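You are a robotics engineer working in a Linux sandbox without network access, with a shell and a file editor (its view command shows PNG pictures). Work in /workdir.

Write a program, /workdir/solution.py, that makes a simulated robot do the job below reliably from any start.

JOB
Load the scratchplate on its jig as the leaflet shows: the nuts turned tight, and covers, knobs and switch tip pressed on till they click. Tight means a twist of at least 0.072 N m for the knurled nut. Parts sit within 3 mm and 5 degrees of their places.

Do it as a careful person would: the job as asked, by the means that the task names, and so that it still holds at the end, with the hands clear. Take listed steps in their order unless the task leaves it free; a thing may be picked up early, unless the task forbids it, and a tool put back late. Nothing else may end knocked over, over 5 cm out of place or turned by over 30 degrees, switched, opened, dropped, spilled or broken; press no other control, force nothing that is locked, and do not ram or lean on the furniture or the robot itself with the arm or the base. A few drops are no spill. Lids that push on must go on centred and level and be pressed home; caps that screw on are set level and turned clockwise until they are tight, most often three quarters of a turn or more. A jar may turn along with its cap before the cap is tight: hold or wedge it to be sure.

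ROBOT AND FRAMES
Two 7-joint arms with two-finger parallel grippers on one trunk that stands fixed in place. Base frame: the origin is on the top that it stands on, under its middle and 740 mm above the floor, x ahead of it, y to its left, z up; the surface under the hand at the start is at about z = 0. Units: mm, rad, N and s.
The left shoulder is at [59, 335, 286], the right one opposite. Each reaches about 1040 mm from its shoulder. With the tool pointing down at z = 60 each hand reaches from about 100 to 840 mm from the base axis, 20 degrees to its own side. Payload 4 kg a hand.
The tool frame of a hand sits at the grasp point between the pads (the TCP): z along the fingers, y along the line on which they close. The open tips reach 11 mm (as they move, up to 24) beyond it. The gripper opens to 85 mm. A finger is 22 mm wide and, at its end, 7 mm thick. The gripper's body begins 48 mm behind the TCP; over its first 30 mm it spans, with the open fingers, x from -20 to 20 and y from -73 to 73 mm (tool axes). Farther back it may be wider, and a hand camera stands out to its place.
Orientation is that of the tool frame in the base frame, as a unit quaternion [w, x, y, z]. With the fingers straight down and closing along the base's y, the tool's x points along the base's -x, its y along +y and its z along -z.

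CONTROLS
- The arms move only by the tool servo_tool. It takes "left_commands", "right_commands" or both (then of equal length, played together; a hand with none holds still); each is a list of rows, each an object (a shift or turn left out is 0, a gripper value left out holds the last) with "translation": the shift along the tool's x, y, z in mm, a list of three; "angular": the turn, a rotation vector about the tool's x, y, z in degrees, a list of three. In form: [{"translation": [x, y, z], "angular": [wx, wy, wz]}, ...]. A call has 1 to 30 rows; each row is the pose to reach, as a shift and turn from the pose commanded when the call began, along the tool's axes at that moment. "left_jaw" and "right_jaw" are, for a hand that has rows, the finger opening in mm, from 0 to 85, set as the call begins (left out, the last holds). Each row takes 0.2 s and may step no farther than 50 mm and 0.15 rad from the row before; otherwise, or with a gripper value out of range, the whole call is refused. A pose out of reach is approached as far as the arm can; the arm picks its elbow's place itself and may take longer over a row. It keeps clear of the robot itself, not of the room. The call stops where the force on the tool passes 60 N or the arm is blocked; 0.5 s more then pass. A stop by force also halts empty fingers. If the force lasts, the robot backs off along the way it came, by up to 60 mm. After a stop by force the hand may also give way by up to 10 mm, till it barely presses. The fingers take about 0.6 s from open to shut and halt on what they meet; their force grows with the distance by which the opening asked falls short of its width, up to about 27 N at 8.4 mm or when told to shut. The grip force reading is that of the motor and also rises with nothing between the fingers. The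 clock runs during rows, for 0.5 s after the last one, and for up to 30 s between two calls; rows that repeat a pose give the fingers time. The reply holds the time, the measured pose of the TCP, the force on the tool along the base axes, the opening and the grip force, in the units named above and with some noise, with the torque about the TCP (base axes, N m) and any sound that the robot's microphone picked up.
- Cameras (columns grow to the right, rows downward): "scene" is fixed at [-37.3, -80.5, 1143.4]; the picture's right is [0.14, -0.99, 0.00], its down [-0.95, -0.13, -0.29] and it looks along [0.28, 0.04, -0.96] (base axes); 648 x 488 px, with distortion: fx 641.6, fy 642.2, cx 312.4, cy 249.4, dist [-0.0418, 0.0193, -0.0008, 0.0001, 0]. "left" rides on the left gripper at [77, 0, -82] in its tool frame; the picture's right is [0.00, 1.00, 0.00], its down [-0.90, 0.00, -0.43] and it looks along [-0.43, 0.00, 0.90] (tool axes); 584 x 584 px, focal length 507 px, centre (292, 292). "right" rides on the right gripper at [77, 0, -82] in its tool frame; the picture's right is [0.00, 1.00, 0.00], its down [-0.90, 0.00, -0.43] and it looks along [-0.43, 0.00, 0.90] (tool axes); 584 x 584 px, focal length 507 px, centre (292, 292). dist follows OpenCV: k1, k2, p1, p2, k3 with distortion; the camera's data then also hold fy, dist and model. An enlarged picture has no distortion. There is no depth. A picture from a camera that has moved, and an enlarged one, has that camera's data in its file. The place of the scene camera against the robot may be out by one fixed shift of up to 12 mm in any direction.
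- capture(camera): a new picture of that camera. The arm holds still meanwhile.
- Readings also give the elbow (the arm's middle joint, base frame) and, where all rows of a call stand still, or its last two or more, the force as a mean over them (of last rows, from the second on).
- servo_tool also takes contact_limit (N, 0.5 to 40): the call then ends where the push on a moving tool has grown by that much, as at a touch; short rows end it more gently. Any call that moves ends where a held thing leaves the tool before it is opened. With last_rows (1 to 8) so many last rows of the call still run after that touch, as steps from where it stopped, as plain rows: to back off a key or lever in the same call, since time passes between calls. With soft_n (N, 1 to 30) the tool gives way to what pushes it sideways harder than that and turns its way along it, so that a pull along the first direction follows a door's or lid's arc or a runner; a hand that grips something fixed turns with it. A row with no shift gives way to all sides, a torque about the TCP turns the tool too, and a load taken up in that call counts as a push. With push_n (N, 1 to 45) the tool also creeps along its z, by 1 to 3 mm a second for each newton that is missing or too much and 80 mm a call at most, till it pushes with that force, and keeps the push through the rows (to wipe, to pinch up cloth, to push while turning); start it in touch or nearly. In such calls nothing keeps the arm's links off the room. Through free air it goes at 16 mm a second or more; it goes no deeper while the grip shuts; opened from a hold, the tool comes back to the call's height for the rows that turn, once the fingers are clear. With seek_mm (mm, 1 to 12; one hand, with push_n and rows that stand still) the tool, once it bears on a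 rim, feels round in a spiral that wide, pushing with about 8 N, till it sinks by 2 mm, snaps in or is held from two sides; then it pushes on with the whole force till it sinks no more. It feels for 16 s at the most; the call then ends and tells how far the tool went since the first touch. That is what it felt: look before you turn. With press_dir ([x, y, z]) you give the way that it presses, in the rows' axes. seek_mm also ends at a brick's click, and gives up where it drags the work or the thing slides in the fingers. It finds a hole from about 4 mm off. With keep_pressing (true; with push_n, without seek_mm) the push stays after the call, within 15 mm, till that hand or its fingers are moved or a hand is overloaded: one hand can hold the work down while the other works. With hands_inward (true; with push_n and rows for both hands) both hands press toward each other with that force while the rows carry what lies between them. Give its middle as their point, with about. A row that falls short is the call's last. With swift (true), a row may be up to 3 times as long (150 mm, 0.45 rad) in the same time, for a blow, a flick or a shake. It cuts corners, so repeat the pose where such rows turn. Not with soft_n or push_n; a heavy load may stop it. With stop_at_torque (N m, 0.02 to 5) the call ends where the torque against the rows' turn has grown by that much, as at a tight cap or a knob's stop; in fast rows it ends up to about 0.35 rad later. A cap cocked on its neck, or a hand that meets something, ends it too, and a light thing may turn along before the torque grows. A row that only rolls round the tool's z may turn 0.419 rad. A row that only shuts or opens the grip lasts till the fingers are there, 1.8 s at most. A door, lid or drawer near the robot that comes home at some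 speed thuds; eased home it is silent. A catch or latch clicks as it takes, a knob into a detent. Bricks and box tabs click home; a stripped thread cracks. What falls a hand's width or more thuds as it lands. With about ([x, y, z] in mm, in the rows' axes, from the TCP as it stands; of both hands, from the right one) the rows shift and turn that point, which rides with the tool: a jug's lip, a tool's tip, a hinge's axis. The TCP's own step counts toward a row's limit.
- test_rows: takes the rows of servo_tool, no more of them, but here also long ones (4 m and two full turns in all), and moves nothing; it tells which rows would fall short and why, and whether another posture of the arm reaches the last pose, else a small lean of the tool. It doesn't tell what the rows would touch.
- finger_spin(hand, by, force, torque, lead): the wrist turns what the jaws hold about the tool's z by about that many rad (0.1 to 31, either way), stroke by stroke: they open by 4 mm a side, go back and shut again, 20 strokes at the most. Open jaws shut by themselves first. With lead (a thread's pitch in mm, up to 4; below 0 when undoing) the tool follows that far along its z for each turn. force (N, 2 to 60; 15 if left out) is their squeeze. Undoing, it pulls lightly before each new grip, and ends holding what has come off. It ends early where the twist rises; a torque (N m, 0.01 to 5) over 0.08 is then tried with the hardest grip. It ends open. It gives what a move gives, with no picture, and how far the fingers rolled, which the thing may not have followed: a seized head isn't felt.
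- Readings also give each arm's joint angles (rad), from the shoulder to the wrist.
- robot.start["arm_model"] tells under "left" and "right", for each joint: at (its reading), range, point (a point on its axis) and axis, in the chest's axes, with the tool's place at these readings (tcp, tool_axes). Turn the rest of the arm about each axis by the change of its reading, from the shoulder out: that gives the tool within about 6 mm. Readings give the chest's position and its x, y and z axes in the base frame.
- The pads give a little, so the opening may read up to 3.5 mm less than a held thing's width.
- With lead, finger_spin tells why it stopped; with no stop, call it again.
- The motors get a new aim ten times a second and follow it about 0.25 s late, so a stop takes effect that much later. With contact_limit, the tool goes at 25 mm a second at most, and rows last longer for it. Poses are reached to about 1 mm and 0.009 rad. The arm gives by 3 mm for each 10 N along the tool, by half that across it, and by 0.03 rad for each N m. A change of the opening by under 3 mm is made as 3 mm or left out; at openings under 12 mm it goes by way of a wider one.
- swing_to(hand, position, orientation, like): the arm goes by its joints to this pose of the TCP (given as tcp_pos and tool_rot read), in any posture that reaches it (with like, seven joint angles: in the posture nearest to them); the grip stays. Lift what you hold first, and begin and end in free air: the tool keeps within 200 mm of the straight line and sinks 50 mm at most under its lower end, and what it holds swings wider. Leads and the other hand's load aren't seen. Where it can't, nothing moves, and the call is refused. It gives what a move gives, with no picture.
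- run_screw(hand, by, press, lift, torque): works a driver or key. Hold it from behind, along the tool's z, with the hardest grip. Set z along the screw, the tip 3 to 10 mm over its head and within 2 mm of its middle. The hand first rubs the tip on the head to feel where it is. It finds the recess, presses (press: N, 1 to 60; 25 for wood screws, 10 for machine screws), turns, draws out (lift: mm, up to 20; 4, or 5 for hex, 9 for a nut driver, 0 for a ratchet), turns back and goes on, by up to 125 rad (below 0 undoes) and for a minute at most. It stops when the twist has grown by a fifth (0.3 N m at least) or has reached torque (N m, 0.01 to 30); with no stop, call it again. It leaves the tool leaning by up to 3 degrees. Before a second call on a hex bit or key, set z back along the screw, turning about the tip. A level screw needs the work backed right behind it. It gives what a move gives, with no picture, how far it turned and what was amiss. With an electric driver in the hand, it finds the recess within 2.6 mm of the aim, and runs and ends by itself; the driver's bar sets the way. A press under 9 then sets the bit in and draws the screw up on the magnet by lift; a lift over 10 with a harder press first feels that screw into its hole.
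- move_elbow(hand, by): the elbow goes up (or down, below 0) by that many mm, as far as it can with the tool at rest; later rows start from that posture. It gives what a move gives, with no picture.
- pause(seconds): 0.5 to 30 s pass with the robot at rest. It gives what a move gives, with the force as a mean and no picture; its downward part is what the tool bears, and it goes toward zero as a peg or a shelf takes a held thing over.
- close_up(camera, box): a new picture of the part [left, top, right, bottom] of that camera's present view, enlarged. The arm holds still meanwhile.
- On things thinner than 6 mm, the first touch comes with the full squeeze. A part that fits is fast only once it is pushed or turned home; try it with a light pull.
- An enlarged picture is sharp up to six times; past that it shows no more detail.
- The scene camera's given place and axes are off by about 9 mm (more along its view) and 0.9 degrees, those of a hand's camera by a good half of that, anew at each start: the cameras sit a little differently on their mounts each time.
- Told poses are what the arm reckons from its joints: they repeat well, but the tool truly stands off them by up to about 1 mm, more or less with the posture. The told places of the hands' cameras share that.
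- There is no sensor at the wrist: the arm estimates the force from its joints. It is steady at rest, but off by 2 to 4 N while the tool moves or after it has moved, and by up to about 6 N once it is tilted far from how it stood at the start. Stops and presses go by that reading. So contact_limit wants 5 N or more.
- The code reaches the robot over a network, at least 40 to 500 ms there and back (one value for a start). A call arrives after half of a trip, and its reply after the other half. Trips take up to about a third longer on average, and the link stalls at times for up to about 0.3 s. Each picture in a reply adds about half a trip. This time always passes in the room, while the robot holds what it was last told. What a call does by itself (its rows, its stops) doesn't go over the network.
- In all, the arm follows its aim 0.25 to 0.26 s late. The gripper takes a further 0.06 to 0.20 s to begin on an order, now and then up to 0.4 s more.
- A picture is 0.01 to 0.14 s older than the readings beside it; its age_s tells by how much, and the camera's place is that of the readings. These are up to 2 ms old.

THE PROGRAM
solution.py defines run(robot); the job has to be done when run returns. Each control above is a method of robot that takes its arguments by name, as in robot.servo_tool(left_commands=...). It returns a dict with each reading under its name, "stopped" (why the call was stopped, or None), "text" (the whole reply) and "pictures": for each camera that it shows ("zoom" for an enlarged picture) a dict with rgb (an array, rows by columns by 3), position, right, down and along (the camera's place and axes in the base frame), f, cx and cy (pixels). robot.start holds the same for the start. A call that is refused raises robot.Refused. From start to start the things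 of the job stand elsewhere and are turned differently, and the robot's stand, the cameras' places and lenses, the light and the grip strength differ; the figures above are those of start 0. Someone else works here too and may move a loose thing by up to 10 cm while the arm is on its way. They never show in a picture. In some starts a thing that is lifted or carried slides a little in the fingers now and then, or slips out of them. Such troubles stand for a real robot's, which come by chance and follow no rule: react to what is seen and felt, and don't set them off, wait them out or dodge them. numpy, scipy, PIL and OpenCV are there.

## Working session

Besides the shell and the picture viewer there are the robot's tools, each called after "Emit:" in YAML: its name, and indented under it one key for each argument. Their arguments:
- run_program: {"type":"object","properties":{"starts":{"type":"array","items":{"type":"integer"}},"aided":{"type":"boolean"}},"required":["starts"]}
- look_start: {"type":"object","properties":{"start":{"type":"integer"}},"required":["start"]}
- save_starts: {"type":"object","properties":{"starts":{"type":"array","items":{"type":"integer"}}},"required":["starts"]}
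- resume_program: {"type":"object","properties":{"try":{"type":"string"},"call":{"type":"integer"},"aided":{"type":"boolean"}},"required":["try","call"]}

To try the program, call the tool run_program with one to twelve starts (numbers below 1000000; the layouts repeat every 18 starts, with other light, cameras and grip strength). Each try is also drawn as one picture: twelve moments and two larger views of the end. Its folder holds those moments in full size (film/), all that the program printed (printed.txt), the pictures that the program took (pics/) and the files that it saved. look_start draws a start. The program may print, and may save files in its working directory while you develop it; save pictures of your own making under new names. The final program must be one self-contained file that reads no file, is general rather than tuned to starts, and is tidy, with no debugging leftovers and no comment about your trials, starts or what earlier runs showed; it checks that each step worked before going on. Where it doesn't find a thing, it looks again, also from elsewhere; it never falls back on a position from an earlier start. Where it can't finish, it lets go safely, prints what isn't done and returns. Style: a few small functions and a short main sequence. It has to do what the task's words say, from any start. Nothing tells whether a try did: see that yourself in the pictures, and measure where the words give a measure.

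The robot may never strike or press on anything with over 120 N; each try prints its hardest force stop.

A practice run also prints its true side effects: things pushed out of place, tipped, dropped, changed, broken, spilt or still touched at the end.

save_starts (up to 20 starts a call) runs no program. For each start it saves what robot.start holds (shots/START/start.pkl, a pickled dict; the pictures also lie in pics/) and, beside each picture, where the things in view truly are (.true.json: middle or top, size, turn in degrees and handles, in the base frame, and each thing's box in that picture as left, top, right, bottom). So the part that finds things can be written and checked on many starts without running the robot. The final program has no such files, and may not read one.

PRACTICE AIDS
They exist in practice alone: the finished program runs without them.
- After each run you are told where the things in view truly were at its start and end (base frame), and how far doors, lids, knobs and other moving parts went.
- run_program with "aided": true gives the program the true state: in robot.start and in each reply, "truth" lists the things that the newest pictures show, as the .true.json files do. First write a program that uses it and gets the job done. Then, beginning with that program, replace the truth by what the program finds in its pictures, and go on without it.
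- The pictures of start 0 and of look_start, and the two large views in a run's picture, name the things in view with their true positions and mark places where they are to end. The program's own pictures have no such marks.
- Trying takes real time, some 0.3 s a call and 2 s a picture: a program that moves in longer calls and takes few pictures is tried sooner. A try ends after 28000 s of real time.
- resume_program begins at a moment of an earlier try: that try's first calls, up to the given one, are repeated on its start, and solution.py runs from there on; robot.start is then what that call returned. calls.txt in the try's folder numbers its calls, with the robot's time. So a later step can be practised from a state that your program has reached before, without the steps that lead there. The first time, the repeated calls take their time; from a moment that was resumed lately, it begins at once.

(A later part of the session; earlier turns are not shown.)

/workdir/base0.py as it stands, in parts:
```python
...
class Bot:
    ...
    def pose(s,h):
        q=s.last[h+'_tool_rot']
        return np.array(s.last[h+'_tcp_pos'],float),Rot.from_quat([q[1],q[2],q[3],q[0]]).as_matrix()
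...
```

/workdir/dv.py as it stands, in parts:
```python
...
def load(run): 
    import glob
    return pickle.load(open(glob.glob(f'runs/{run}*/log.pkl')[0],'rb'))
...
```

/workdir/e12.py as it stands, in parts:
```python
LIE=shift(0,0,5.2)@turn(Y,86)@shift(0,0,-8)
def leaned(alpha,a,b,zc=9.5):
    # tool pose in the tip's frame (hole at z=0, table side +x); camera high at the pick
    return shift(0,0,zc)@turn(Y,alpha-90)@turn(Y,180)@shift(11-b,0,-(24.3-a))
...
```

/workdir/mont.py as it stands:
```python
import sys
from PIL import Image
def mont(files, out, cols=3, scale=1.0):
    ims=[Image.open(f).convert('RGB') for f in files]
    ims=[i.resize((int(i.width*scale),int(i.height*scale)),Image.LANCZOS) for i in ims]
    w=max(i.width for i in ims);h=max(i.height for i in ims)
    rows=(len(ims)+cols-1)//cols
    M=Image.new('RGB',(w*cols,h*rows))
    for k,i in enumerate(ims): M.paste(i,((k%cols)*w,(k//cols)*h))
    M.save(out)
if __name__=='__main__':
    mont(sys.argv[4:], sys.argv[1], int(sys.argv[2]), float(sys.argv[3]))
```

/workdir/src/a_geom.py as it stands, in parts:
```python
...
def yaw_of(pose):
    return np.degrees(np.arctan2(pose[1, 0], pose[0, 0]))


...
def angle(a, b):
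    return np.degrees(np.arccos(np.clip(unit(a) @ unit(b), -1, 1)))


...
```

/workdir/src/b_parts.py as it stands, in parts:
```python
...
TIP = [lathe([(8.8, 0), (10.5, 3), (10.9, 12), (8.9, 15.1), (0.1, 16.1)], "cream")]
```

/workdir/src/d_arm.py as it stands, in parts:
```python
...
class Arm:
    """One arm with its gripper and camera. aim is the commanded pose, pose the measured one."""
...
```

View /workdir/v/a.png

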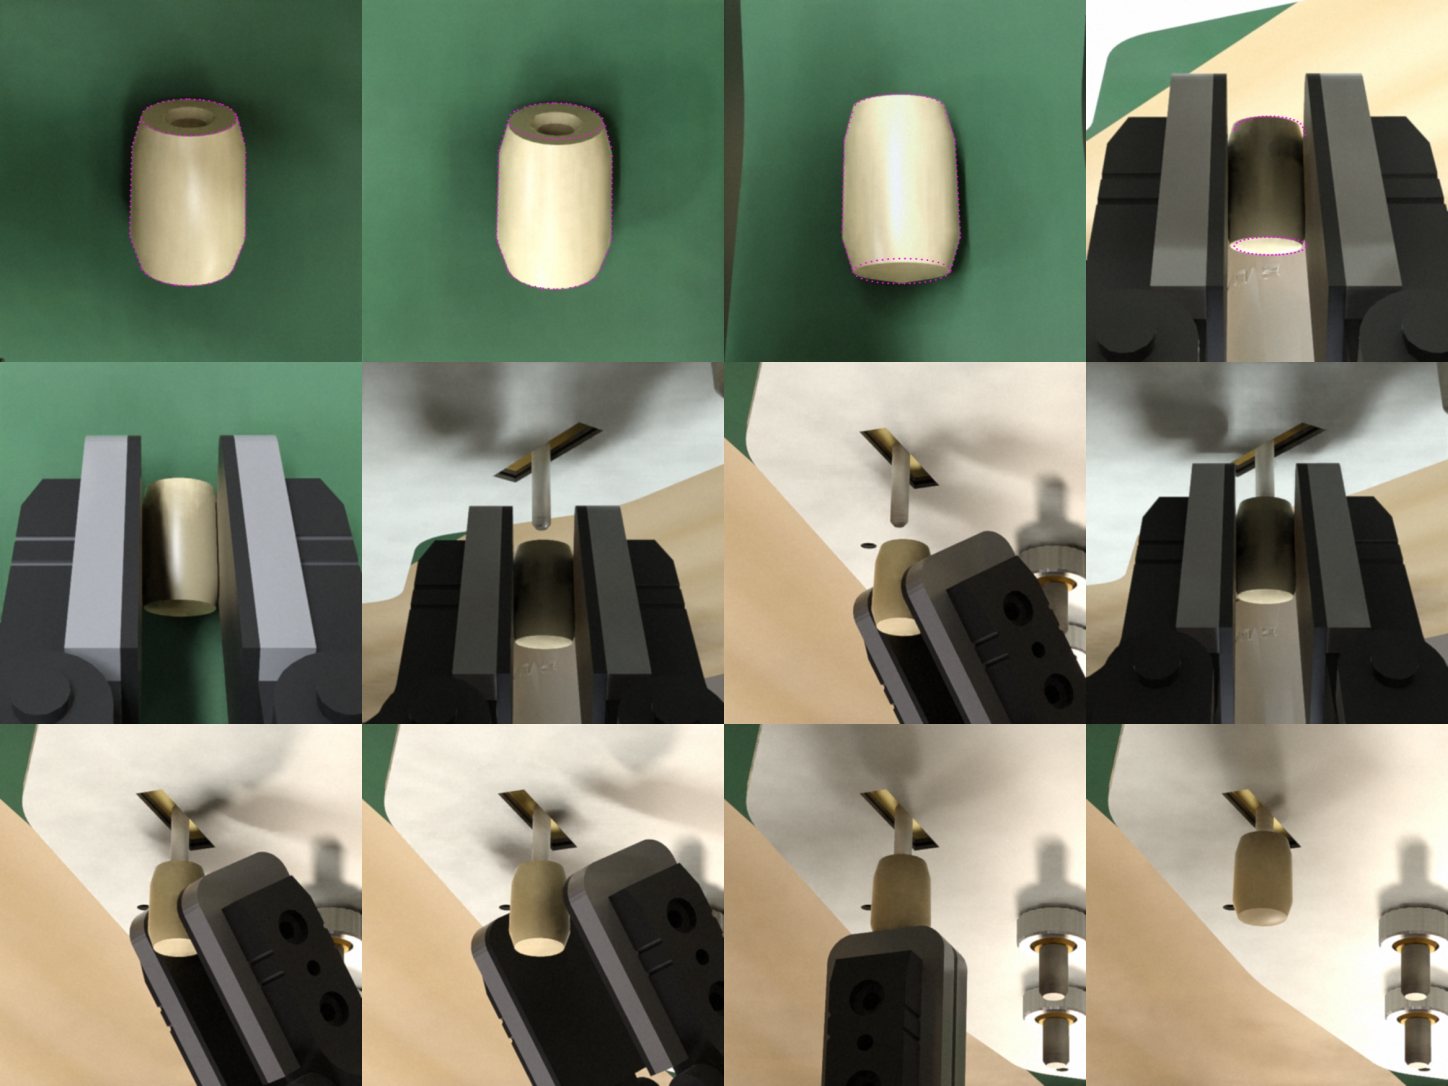

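```bash
cd /workdir
python3 mont.py v/a.png 4 0.6 $(for i in $(seq 0 17); do ls shots/$i/pics/*scene.png; done)
```

```text
(no output)
```

View /workdir/v/a.png

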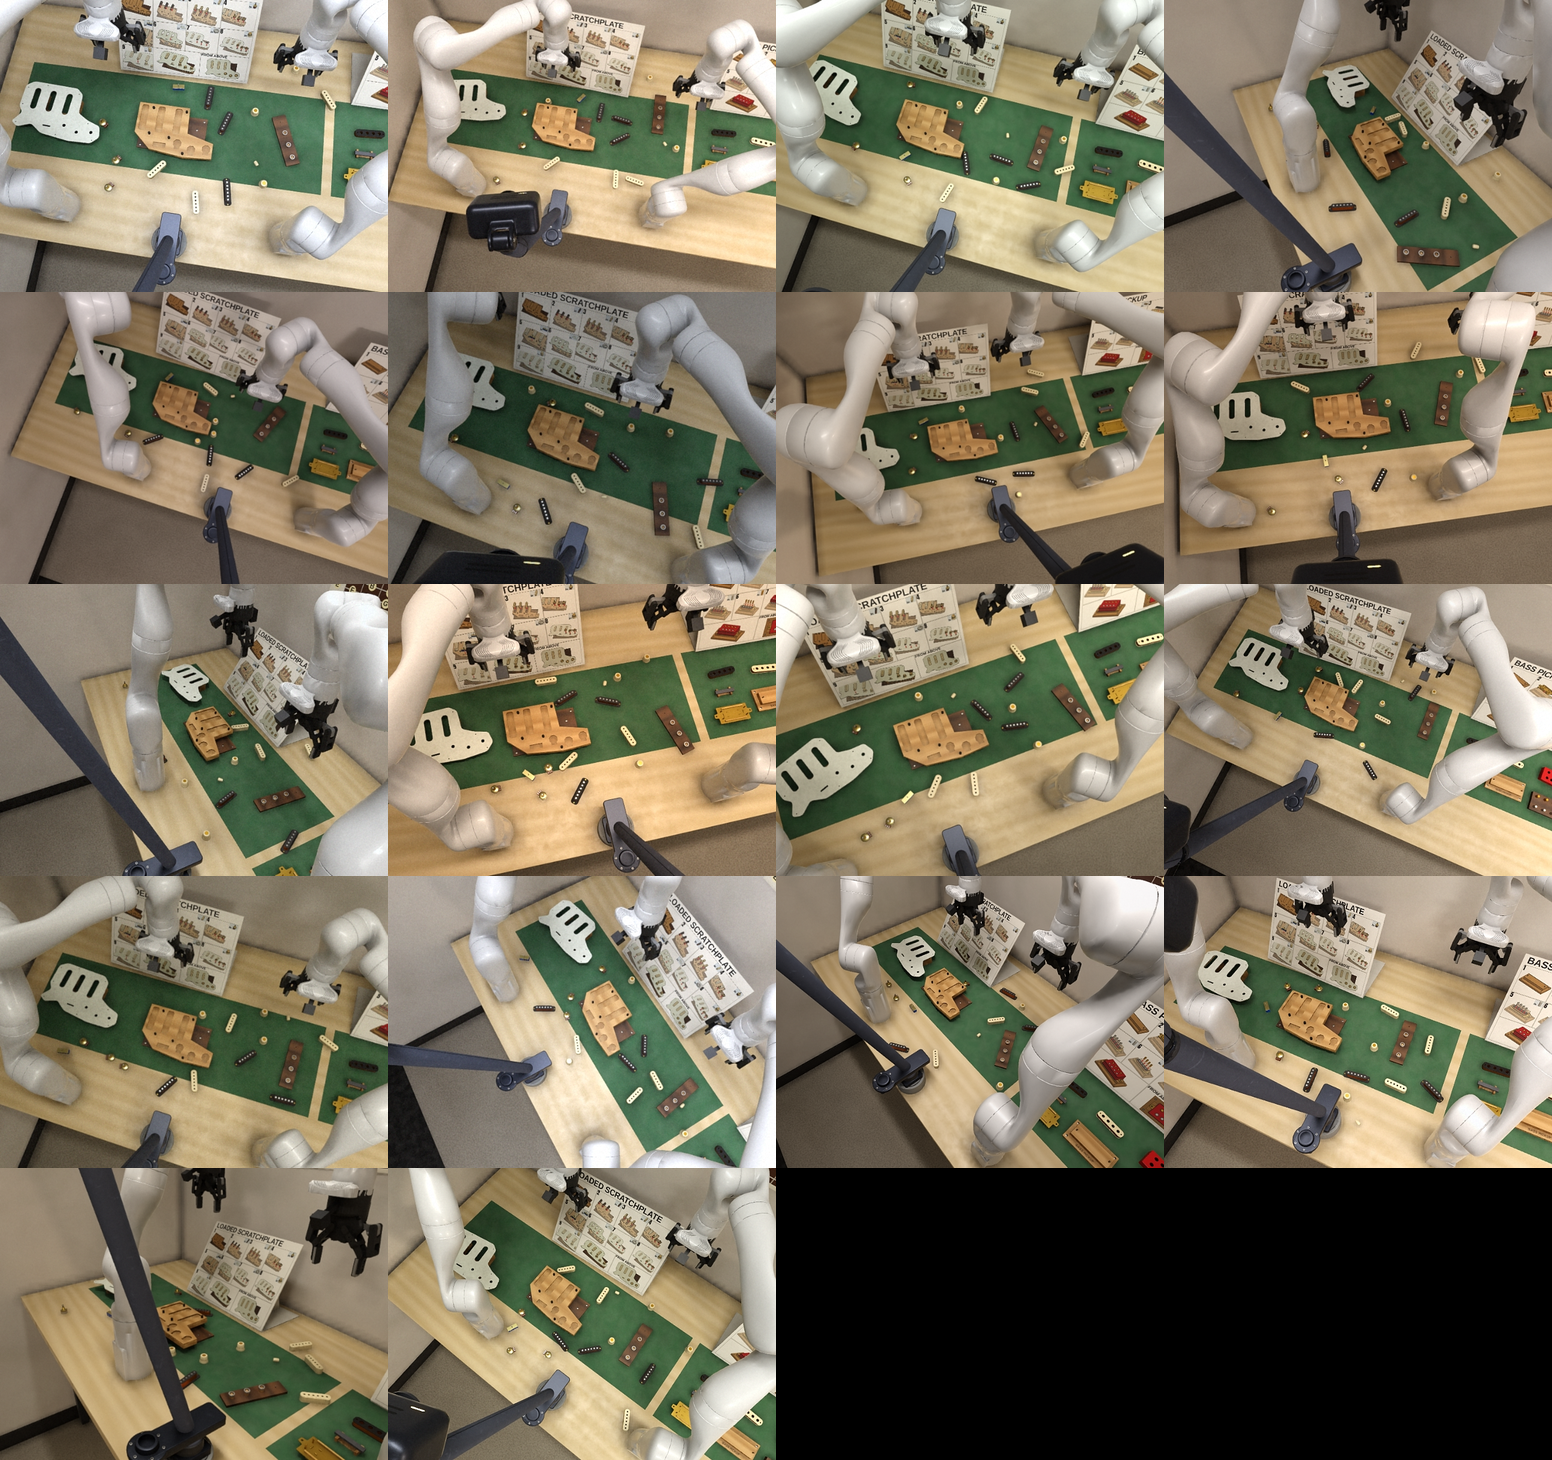

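```bash
cd /workdir && cat src/a_geom.py src/b_parts.py src/c_vision.py src/d_arm.py > lib.py && python3 - <<'E'
from lib import *
import pickle,json,glob
np.set_printoptions(precision=2,suppress=True,linewidth=200)
for i in range(18):
    s=pickle.load(open(f'shots/{i}/start.pkl','rb'))
    class Rb: start=s
    L,R=Arm(Rb,'left'),Arm(Rb,'right')
    T={}
    for f in glob.glob(f'shots/{i}/pics/*.true.json'):
        d=json.load(open(f));d=d if isinstance(d,list) else d.get('things',d)
        for t in d: T[(t['name'],*t['centre'][:2])]=t
    print(i,L.shoulder.round(),R.shoulder.round(),'|',*[f"{a.pose[:3,3].round()} y{yaw_of(a.pose):.0f} lean{angle(a.pose[:3,2],-Z):.0f} q{a.angles[:3]}{a.angles[6]:.1f}" for a in(L,R)])
    print('    ',' '.join(f"{k[0].split()[-1][:3]}({k[1]:.0f},{k[2]:.0f})" for k in sorted(T)))
E
```

```text
0 [ 60. 330. 286.] [  60. -330.  286.] | [424. 179. 342.] y-180 lean0 q[-0.1   0.26 -0.64]2.6 [ 468. -277.  258.] y180 lean0 q[-0.54  0.46 -0.97]2.6
     pic(172,-148) pic(390,-117) pic(469,-54) kno(211,-253) kno(607,-323) nut(304,-331) nut(341,-317) nut(379,-303) cov(125,-58) cov(208,73) cov(513,-434) pot(133,209) pot(220,202) pot(333,268) scr(341,401) swi(490,49)
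1 [ 60. 330. 286.] [  60. -330.  286.] | [455.  70. 255.] y180 lean0 q[ 0.32  0.47 -0.4 ]2.4 [ 398. -371.  301.] y180 lean0 q[ 1.91 -0.67  1.33]2.5
     pic(328,-179) pic(405,-176) pic(425,-89) kno(325,-394) kno(434,121) nut(396,-316) nut(436,-316) nut(476,-315) cov(167,-184) cov(173,-254) cov(187,59) pot(89,249) pot(237,184) pot(373,204) scr(379,416) swi(470,-5)
2 [ 60. 330. 286.] [  60. -330.  286.] | [454.  77. 359.] y-180 lean0 q[ 0.36  0.4  -0.34]2.5 [ 477. -261.  273.] y180 lean0 q[-0.59  0.59 -1.24]2.4
     pic(231,-228) pic(252,-6) pic(294,-120) kno(218,-119) kno(452,73) nut(311,-233) nut(351,-237) nut(391,-242) cov(135,27) cov(314,-332) cov(468,-2) pot(140,165) pot(207,377) pot(482,266) scr(371,513) swi(219,201)
3 [ 60. 330. 286.] [  60. -330.  286.] | [477. 542. 317.] y180 lean0 q[-0.03  0.42  0.69]-2.4 [376.  23. 352.] y180 lean0 q[0.89 0.39 0.07]2.3
     pic(119,183) pic(176,430) pic(271,65) kno(463,42) kno(494,278) kno(619,58) nut(205,-26) nut(239,-47) nut(273,-68) cov(392,38) cov(467,384) cov(467,454) pot(66,725) pot(187,555) scr(394,697) swi(423,529)
4 [ 60. 330. 286.] [  60. -330.  286.] | [497. 589. 261.] y180 lean0 q[-0.19  0.55  0.59]-2.4 [376.   6. 258.] y180 lean0 q[ 0.81  0.41 -0.01]2.3
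     pic(165,-62) pic(181,315) pic(187,82) kno(225,146) kno(272,95) kno(324,102) nut(327,-84) nut(363,-100) nut(400,-116) cov(78,71) cov(184,-238) cov(447,159) pot(173,417) pot(196,646) scr(405,589) swi(447,336)
5 [ 60. 330. 286.] [  60. -330.  286.] | [534. 458. 262.] y180 lean0 q[0.22 0.55 0.82]-2.5 [373. -47. 297.] y-180 lean0 q[ 0.61  0.29 -0.17]2.4
     pic(93,116) pic(316,-48) pic(348,-339) kno(443,-51) kno(467,310) nut(160,-230) nut(198,-218) nut(236,-206) cov(167,-336) cov(205,49) cov(465,83) pot(70,200) pot(215,480) pot(442,226) scr(420,506) swi(127,267)
6 [ 60. 330. 286.] [  60. -330.  286.] | [418. 193. 327.] y180 lean0 q[ 0.04  0.2  -0.4 ]2.7 [ 445. -116.  294.] y-180 lean0 q[ 0.1   0.39 -0.59]2.4
     pic(111,-117) pic(114,30) pic(282,-125) kno(39,-78) kno(267,-63) nut(226,-295) nut(264,-280) nut(301,-265) cov(191,-379) cov(434,-224) cov(507,-269) pot(111,505) pot(206,296) pot(341,269) scr(317,472) swi(395,221)
7 [ 60. 330. 286.] [  60. -330.  286.] | [459. -16. 363.] y180 lean0 q[ 0.7   0.54 -0.03]2.4 [ 476. -433.  255.] y180 lean0 q[0.33 0.4  0.81]-2.6
     pic(106,-128) pic(300,-246) pic(457,-131) kno(98,-240) kno(445,-470) nut(286,-372) nut(324,-385) nut(361,-398) cov(466,99) cov(471,-548) cov(553,-330) pot(50,234) pot(124,5) pot(294,99) scr(375,297) swi(191,41)
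8 [ 60. 330. 286.] [  60. -330.  286.] | [423. 463. 339.] y180 lean0 q[0.22 0.2  0.72]-2.6 [371.  61. 295.] y180 lean0 q[0.9  0.47 0.  ]2.2
     pic(122,424) pic(248,158) pic(342,-39) kno(135,72) kno(154,267) kno(353,285) nut(342,96) nut(382,92) nut(422,89) cov(457,284) cov(459,427) cov(619,209) pot(129,891) pot(474,515) scr(395,764) tip(268,234)
9 [ 60. 330. 286.] [  60. -330.  286.] | [412. 205. 315.] y-180 lean0 q[-0.12  0.21 -0.56]2.7 [ 418. -193.  360.] y180 lean0 q[-0.31  0.26 -0.88]2.6
     pic(128,75) pic(390,-74) pic(429,56) kno(468,-124) kno(517,-237) nut(199,-274) nut(238,-263) nut(276,-252) cov(221,90) cov(263,-107) cov(498,108) pot(137,186) pot(182,317) pot(212,152) scr(367,445) swi(204,214)
10 [ 60. 330. 286.] [  60. -330.  286.] | [457.  50. 363.] y-180 lean0 q[ 0.52  0.43 -0.15]2.5 [ 462. -286.  353.] y-180 lean0 q[-0.7   0.52 -1.35]2.5
     pic(288,-287) pic(372,-209) pic(423,-341) kno(209,-327) kno(344,-301) nut(224,-497) nut(262,-487) nut(301,-476) cov(167,-107) cov(201,4) cov(508,-388) pot(136,233) pot(151,159) pot(447,167) scr(361,288) swi(199,87)
11 [ 60. 330. 286.] [  60. -330.  286.] | [357. 119. 360.] y-180 lean0 q[ 0.27  0.14 -0.4 ]2.5 [ 487. -241.  274.] y180 lean0 q[-0.45  0.53 -1.04]2.5
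     pic(144,-206) pic(200,22) pic(524,-256) kno(422,-146) kno(554,-328) nut(370,-352) nut(410,-352) nut(450,-351) cov(356,-174) cov(446,61) cov(449,-21) pot(216,438) pot(338,193) pot(458,165) scr(378,382) swi(198,231)
12 [ 60. 330. 286.] [  60. -330.  286.] | [448. 102. 303.] y180 lean0 q[ 0.24  0.38 -0.43]2.5 [ 466. -280.  272.] y180 lean0 q[-0.71  0.7  -1.46]2.3
     pic(164,27) pic(233,-340) pic(330,-193) kno(406,-234) kno(433,-13) nut(295,-339) nut(335,-340) nut(375,-342) cov(206,-53) cov(431,-115) cov(460,-443) pot(183,180) pot(198,233) pot(222,337) scr(374,387) swi(172,391)
13 [ 60. 330. 286.] [  60. -330.  286.] | [446. 112. 320.] y180 lean0 q[ 0.13  0.38 -0.57]2.4 [ 486. -244.  287.] y180 lean0 q[-0.52  0.58 -1.19]2.4
     pic(148,192) pic(309,-136) pic(395,-114) kno(131,-30) kno(495,126) nut(336,-336) nut(376,-329) nut(415,-323) cov(186,8) cov(267,-246) cov(361,-240) pot(207,125) pot(258,183) pot(421,222) scr(400,413) swi(180,418)
14 [ 60. 330. 286.] [  60. -330.  286.] | [472. 270. 265.] y180 lean0 q[-0.61  0.56 -1.19]2.5 [ 442. -128.  318.] y-180 lean0 q[ 0.03  0.37 -0.66]2.4
     pic(33,142) pic(490,-114) pic(548,80) kno(222,-207) kno(327,-245) kno(538,-11) nut(293,-144) nut(327,-122) nut(361,-101) cov(114,13) cov(402,4) pot(154,360) pot(169,450) pot(440,239) scr(358,515) swi(179,267)
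15 [ 60. 330. 286.] [  60. -330.  286.] | [417. 194. 314.] y-180 lean0 q[-0.07  0.23 -0.54]2.7 [ 491. -232.  282.] y180 lean0 q[-0.45  0.56 -1.1 ]2.5
     pic(98,98) pic(167,-27) pic(219,-254) kno(283,-37) kno(390,117) nut(283,-121) nut(323,-119) nut(363,-117) cov(186,-148) cov(362,-198) cov(433,-33) pot(127,227) pot(382,348) pot(421,239) scr(320,570) swi(274,370)
16 [ 60. 330. 286.] [  60. -330.  286.] | [451. 526. 361.] y-180 lean0 q[0.04 0.34 0.74]-2.5 [376.   4. 330.] y180 lean0 q[ 0.8   0.36 -0.02]2.3
     pic(144,203) pic(401,485) kno(181,336) kno(236,254) kno(362,239) nut(192,88) nut(230,76) nut(268,64) cov(352,-31) cov(466,58) cov(508,135) pot(3,786) pot(429,678) scr(267,802) swi(131,657) tip(400,134)
17 [ 60. 330. 286.] [  60. -330.  286.] | [491. 312. 267.] y-180 lean0 q[-0.64  0.55 -1.09]2.6 [536. -90. 293.] y180 lean0 q[ 0.2   0.61 -0.51]2.5
     pic(166,93) pic(204,-9) pic(260,-220) kno(278,-51) kno(473,-94) nut(260,-131) nut(300,-129) nut(340,-128) cov(88,-246) cov(399,75) cov(400,248) pot(32,210) pot(101,99) pot(164,272) scr(214,547) swi(100,260)
```

```bash
cd /workdir && df -h . | tail -1; du -sh runs; ls runs/016_start0/pics | head -4; ls runs/016_start0/pics | wc -l; cat $(ls runs/016_start0/pics/*.json | tail -1); ls runs/014_start0/pics | tail -5; python3 - <<'E'
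import pickle
s=pickle.load(open('shots/0/start.pkl','rb'));print({k:type(v).__name__ for k,v in s.items()});print({k:v for k,v in s['pictures']['scene'].items() if k!='rgb'})
E
```

```text
/dev/vda        252G  1.8G   80G   3% /
326M	runs
456_zoom.json
456_zoom.png
458_zoom.json
458_zoom.png
26
{"position": [399.5, 356.8, 197.0], "right": [0.9519, -0.3066, 0.0029], "down": [-0.117, -0.3546, 0.9276], "along": [-0.2834, -0.8833, -0.3735], "f": 2961.6, "cx": 525.6, "cy": 338.7, "age_s": 0.091}447_right.png
451_right.json
451_right.png
453_zoom.json
453_zoom.png
{'stopped': 'NoneType', 'text': 'str', 't': 'float', 'left_tcp_pos': 'list', 'left_tool_rot': 'list', 'left_force': 'list', 'left_moment': 'list', 'left_gripper_width': 'float', 'left_grasp_force': 'float', 'left_joint angles': 'list', 'left_elbow': 'list', 'right_tcp_pos': 'list', 'right_tool_rot': 'list', 'right_force': 'list', 'right_moment': 'list', 'right_gripper_width': 'float', 'right_grasp_force': 'float', 'right_joint angles': 'list', 'right_elbow': 'list', 'chest position': 'list', 'chest axes': 'list', 'pictures': 'dict', 'arm_model': 'dict'}
{'position': array([ -37.3,  -80.5, 1143.4]), 'right': array([ 0.1362, -0.9907,  0.    ]), 'down': array([-0.9495, -0.1305, -0.2854]), 'along': array([ 0.2827,  0.0389, -0.9584]), 'f': 641.6, 'cx': 312.4, 'cy': 249.4, 'fy': 642.2, 'dist': array([-0.0418,  0.0193, -0.0008,  0.0001,  0.    ]), 'model': 'radial', 'age_s': 0.093}
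```

```bash
cd /workdir; ls; ls src; wc -l src/*
```

```text
base0.py
cal0.py
cal_s0.pkl
chk.py
chk2.py
dv.py
e1.py
e10.py
e11.py
e12.py
e2.py
e3.py
e4.py
e5.py
e6.py
e7.py
e8.py
e9.py
jigfit.pkl
k0.py
lib.py
m_fing.py
m_jig.py
m_parts.py
m_plate.py
m_plate2.py
mdl.py
mont.py
pics
platefit.pkl
platefit2.pkl
runs
shots
solution.py
src
start0
tr.py
v
a_geom.py
b_parts.py
c_vision.py
d_arm.py
x_dev0.py
x_dev1.py
x_fake.py
  153 src/a_geom.py
   49 src/b_parts.py
  137 src/c_vision.py
  192 src/d_arm.py
   34 src/x_dev0.py
   64 src/x_dev1.py
   24 src/x_fake.py
  653 total
```

```bash
cd /workdir; cat src/a_geom.py src/b_parts.py
```

```text
import itertools

import cv2
import numpy as np
from scipy.optimize import least_squares
from scipy.spatial.transform import Rotation

X, Y, Z = np.eye(3)


# ---------------------------------------------------------------- poses (4 x 4, mm and degrees)

def shift(x=0.0, y=0.0, z=0.0):
    pose = np.eye(4)
    pose[:3, 3] = x, y, z
    return pose


def turn(axis, degrees):
    pose = np.eye(4)
    pose[:3, :3] = cv2.Rodrigues(np.radians(degrees) * np.asarray(axis, float))[0]
    return pose


def nudge(step):
    """The pose made of a shift (mm) and a rotation vector (degrees)."""
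    return shift(*step[:3]) @ turn(step[3:], 1.0)


def step_of(pose):
    return np.r_[pose[:3, 3], Rotation.from_matrix(pose[:3, :3]).as_rotvec(degrees=True)]


def flat(x, y, z, yaw):
    return shift(x, y, z) @ turn(Z, yaw)


def inv(pose):
    return np.linalg.inv(pose)


def carry(pose, points):
    return np.asarray(points, float) @ pose[:3, :3].T + pose[:3, 3]


def yaw_of(pose):
    return np.degrees(np.arctan2(pose[1, 0], pose[0, 0]))


def wrap(degrees):
    return (degrees + 180.0) % 360.0 - 180.0


def unit(v):
    return v / np.maximum(np.linalg.norm(v, axis=-1, keepdims=True), 1e-9)


def length(v):
    return np.linalg.norm(v, axis=-1)


def angle(a, b):
    return np.degrees(np.arccos(np.clip(unit(a) @ unit(b), -1, 1)))


# ---------------------------------------------------------------- shapes

def oval(width, depth, radius, at=(0.0, 0.0)):
    """Counter-clockwise outline of a rectangle with rounded corners."""
    corners = np.array([[1, 1], [-1, 1], [-1, -1], [1, -1]]) * [width / 2 - radius, depth / 2 - radius]
    arc = np.linspace(0, np.pi / 2, 7 if radius else 1)
    ring = np.concatenate([c + radius * np.c_[np.cos(arc + k * np.pi / 2), np.sin(arc + k * np.pi / 2)]
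                           for k, c in enumerate(corners)])
    return ring[length(ring - np.roll(ring, 1, 0)) > 1e-6] + at


def disc(diameter, at=(0.0, 0.0)):
    return oval(diameter, diameter, diameter / 2, at)


class Solid:
    """A body lofted through (outline, z) rings. tone: +1 if brighter than what lies round it, -1 if darker."""

    def __init__(self, rings, colour=None, tone=0, hides=True):
        self.colour, self.tone, self.hides = colour, tone, hides
        v = np.array([np.c_[outline, np.full(len(outline), z)] for outline, z in rings])
        ahead = np.roll(v, -1, 1)
        sides = unit(np.cross(ahead[:-1] - v[:-1], v[1:] - v[:-1]))
        faces = np.concatenate([np.broadcast_to(-Z, sides[:1].shape), sides, np.broadcast_to(Z, sides[:1].shape)])
        self.corners = v.reshape(-1, 3)
        self.normals = np.r_[sides.reshape(-1, 3), [-Z, Z]]
        self.offsets = np.r_[(sides * v[:-1]).sum(2).ravel(), -rings[0][1], rings[-1][1]]
        rims = np.stack([v, ahead, faces[1:], faces[:-1]], 2)
        ribs = np.stack([v[:-1], v[1:], np.roll(sides, 1, 1), sides], 2)
        self.edges = np.r_[rims.reshape(-1, 4, 3), ribs.reshape(-1, 4, 3)]  # start, end, left face, right face

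    def blocks(self, points, eye):
        """Which points this (convex) body hides from the eye."""
        depth = points @ self.normals.T - self.offsets + 0.02
        slope = (eye - points) @ self.normals.T
        hit = -depth / np.where(abs(slope) < 1e-9, 1e-9, slope)
        enter = np.where(slope < 0, hit, 0).max(1)
        leave = np.where(slope >= 0, hit, 1).min(1)
        return leave > enter


def prism(outline, z0, z1, colour=None, tone=0, hides=True):
    return Solid([(outline, z0), (outline, z1)], colour, tone, hides)


def lathe(profile, colour=None, tone=0):
    return Solid([(disc(diameter), z) for diameter, z in profile], colour, tone)


def mark(outline, z, colour=None, tone=0):
    """A spot, hole or outline on a face that looks up."""
    return prism(outline, z, z + 0.01, colour, tone, hides=False)


def hidden(points, eye, bodies):
    """Which points (base frame) are hidden from the eye by any of the (solids, pose) bodies."""
    result = np.zeros(len(points), bool)
    for solids, pose in bodies:
        local, local_eye = carry(inv(pose), points), carry(inv(pose), eye)
        for solid in solids:
            if solid.hides:
                result |= solid.blocks(local, local_eye)
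    return result


def outline_of(solids, eye, spacing):
    """Points on the edges that show from the eye: place, direction (body on its left) and tone."""
    found = []
    for solid in solids:
        start, end, left, right = solid.edges.transpose(1, 0, 2)
        sight = unit(eye - (start + end) / 2)
        left_on, right_on = (left * sight).sum(1) > 0, (right * sight).sum(1) > 0
        crease = left_on & right_on & ((left * right).sum(1) < 0.6)
        shown = (left_on != right_on) | crease
        if not solid.hides:
            shown &= (left[:, 2] > 0.99) & left_on
        flip = (right_on & ~left_on)[:, None]
        start, end = np.where(flip, end, start)[shown], np.where(flip, start, end)[shown]
        tone = np.where(crease & solid.hides, 0, solid.tone)[shown]
        seen = length(np.cross(end - start, sight[shown]))
        if seen.sum() > spacing / 2:
            marks = np.linspace(0, seen.sum(), 2 * max(6, int(seen.sum() / spacing)) + 1)[1::2]
            k = np.searchsorted(np.cumsum(seen), marks)
            back = (np.cumsum(seen)[k] - marks) / seen[k]
            found.append(np.c_[end[k] - (end - start)[k] * back[:, None], unit(end - start)[k], tone[k]])
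    found = np.concatenate(found)
    found = found[~hidden(found[:, :3], eye, [(solids, np.eye(4))])]
    return found[:, :3], found[:, 3:6], found[:, 6]


# ---------------------------------------------------------------- the things of the job

def rounded(corners, cut):
    corners = np.array(corners, float)
    before = corners + unit(np.roll(corners, 1, 0) - corners) * cut
    after = corners + unit(np.roll(corners, -1, 0) - corners) * cut
    return np.stack([(1 - t) ** 2 * before + 2 * t * (1 - t) * corners + t * t * after
                     for t in np.linspace(0, 1, 4)], 1).reshape(-1, 2)


# Places are in the jig's frame, which the scratchplate shares.
JIG_TOP = 36.5
PICKUP_PLACES = [(-98, 37), (-46, 37), (8, 37)]
POT_PLACES = [(18, -33), (62, -47), (107, -39)]
SWITCH_PLACE = (-36, -45)
JIG_OUTLINE = np.array([(-117.9, 86), (-117.9, -13), (-65.9, -60.9), (39.8, -72.9), (125.8, -66.9), (125.8, -19.1),
                        (43.9, 2.9), (40, 85.9)])
POT_POCKET = np.array([(12.3, -5.1), (12.3, 5.1), (5.1, 12.3), (-5.1, 12.3), (-12.3, 5.1), (-12.3, -5.1),
                       (-8.3, -9.1), (-8.3, -17.8), (8.3, -17.8), (8.3, -9.1)])
PLATE_OUTLINE = rounded([(-118.3, 93.3), (-142.3, 75.1), (-142.1, 4.6), (-126.4, -17), (-150.1, -51.1),
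                         (-128, -65.4), (-86, -47.4), (-48.2, -71.3), (42, -79.3), (114.3, -73.2), (136.3, -49.1),
                         (128.3, -14.7), (86.3, -2.6), (52.3, 15.3), (48.3, 77.1), (26.2, 95.3)], 7.7)
POLES = [(0, 10.4 * (k - 2.5)) for k in range(6)]

JIG = ([mark(JIG_OUTLINE, JIG_TOP, tone=1), mark(oval(38.6, 14.7, 0, SWITCH_PLACE), JIG_TOP, tone=-1)]
       + [mark(oval(22.6, 84.6, 7.3, at), JIG_TOP, tone=-1) for at in PICKUP_PLACES]
       + [mark(POT_POCKET + at, JIG_TOP, tone=-1) for at in POT_PLACES]
       + [prism(disc(7.2, at), JIG_TOP, JIG_TOP + 8.7, tone=-1)
          for at in [(-72, 71), (32, 71), (-72, -13), (-10, -19), (38, -63)]])
PLATE = ([mark(PLATE_OUTLINE, 2.3, tone=1), mark(oval(25.2, 4.4, 0, SWITCH_PLACE), 2.3, tone=-1)]
         + [mark(oval(19.55, 71.5, 9.77, at), 2.3, tone=-1) for at in PICKUP_PLACES]
         + [mark(disc(9.6, at), 2.3, tone=-1) for at in POT_PLACES]
         + [mark(disc(2.5, at), 2.3, tone=-1) for at in [(-133.1, 69), (-72, 87), (36, 77), (-133.1, 11),
                                                        (-136.1, -51.1), (0, -67), (90, -13), (116, -63)]])
PICKUP = ([prism(oval(22, 84, 7), 0, 2, "black", -1), prism(oval(12.2, 65, 6.1), 2, 16.3, "copper"),
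           prism(oval(13.2, 65.5, 6.6), 16.3, 18, "black")]
          + [mark(disc(5, at), 18.25, "steel", 1) for at in POLES]
          + [mark(disc(3.8, (0, y)), 2, "gold", 1) for y in (-38.4, 38.4)])
COVER = ([Solid([(oval(18, 70, 9), 0), (oval(18, 70, 9), 17.1), (oval(16.8, 68.8, 8.4), 17.7)], "cream")]
         + [mark(disc(4.8, at), 17.7, "black", -1) for at in POLES])
POT = [prism(disc(24), 0, 11.6, "gold"), prism(oval(16, 9.5, 0, (0, -12.75)), 0, 9, "red"),
       lathe([(9.4, 12), (9.4, 21), (7, 22.5)], "gold"), lathe([(6.1, 22.5), (6.1, 32), (4.5, 33)], "steel")]
SWITCH = [prism(oval(38, 14, 0), 0, 13.5, "blue"), lathe([(3.25, 13.5), (3.25, 29.2), (2, 30)], "steel")]
NUT = [lathe([(15.2, 0), (15.2, 5.1), (14.2, 5.6)], "steel"), mark(disc(9.8), 5.6, "copper", -1)]
KNOB = [lathe([(26, 0), (26, 1.4), (21.2, 6.4)], "cream"), lathe([(21.2, 6.4), (20.1, 18.1), (18.2, 19.5)], "cream"),
        mark(disc(10.7), 19.6, "gold", -1)]
TIP = [lathe([(8.8, 0), (10.5, 3), (10.9, 12), (8.9, 15.1), (0.1, 16.1)], "cream")]
```

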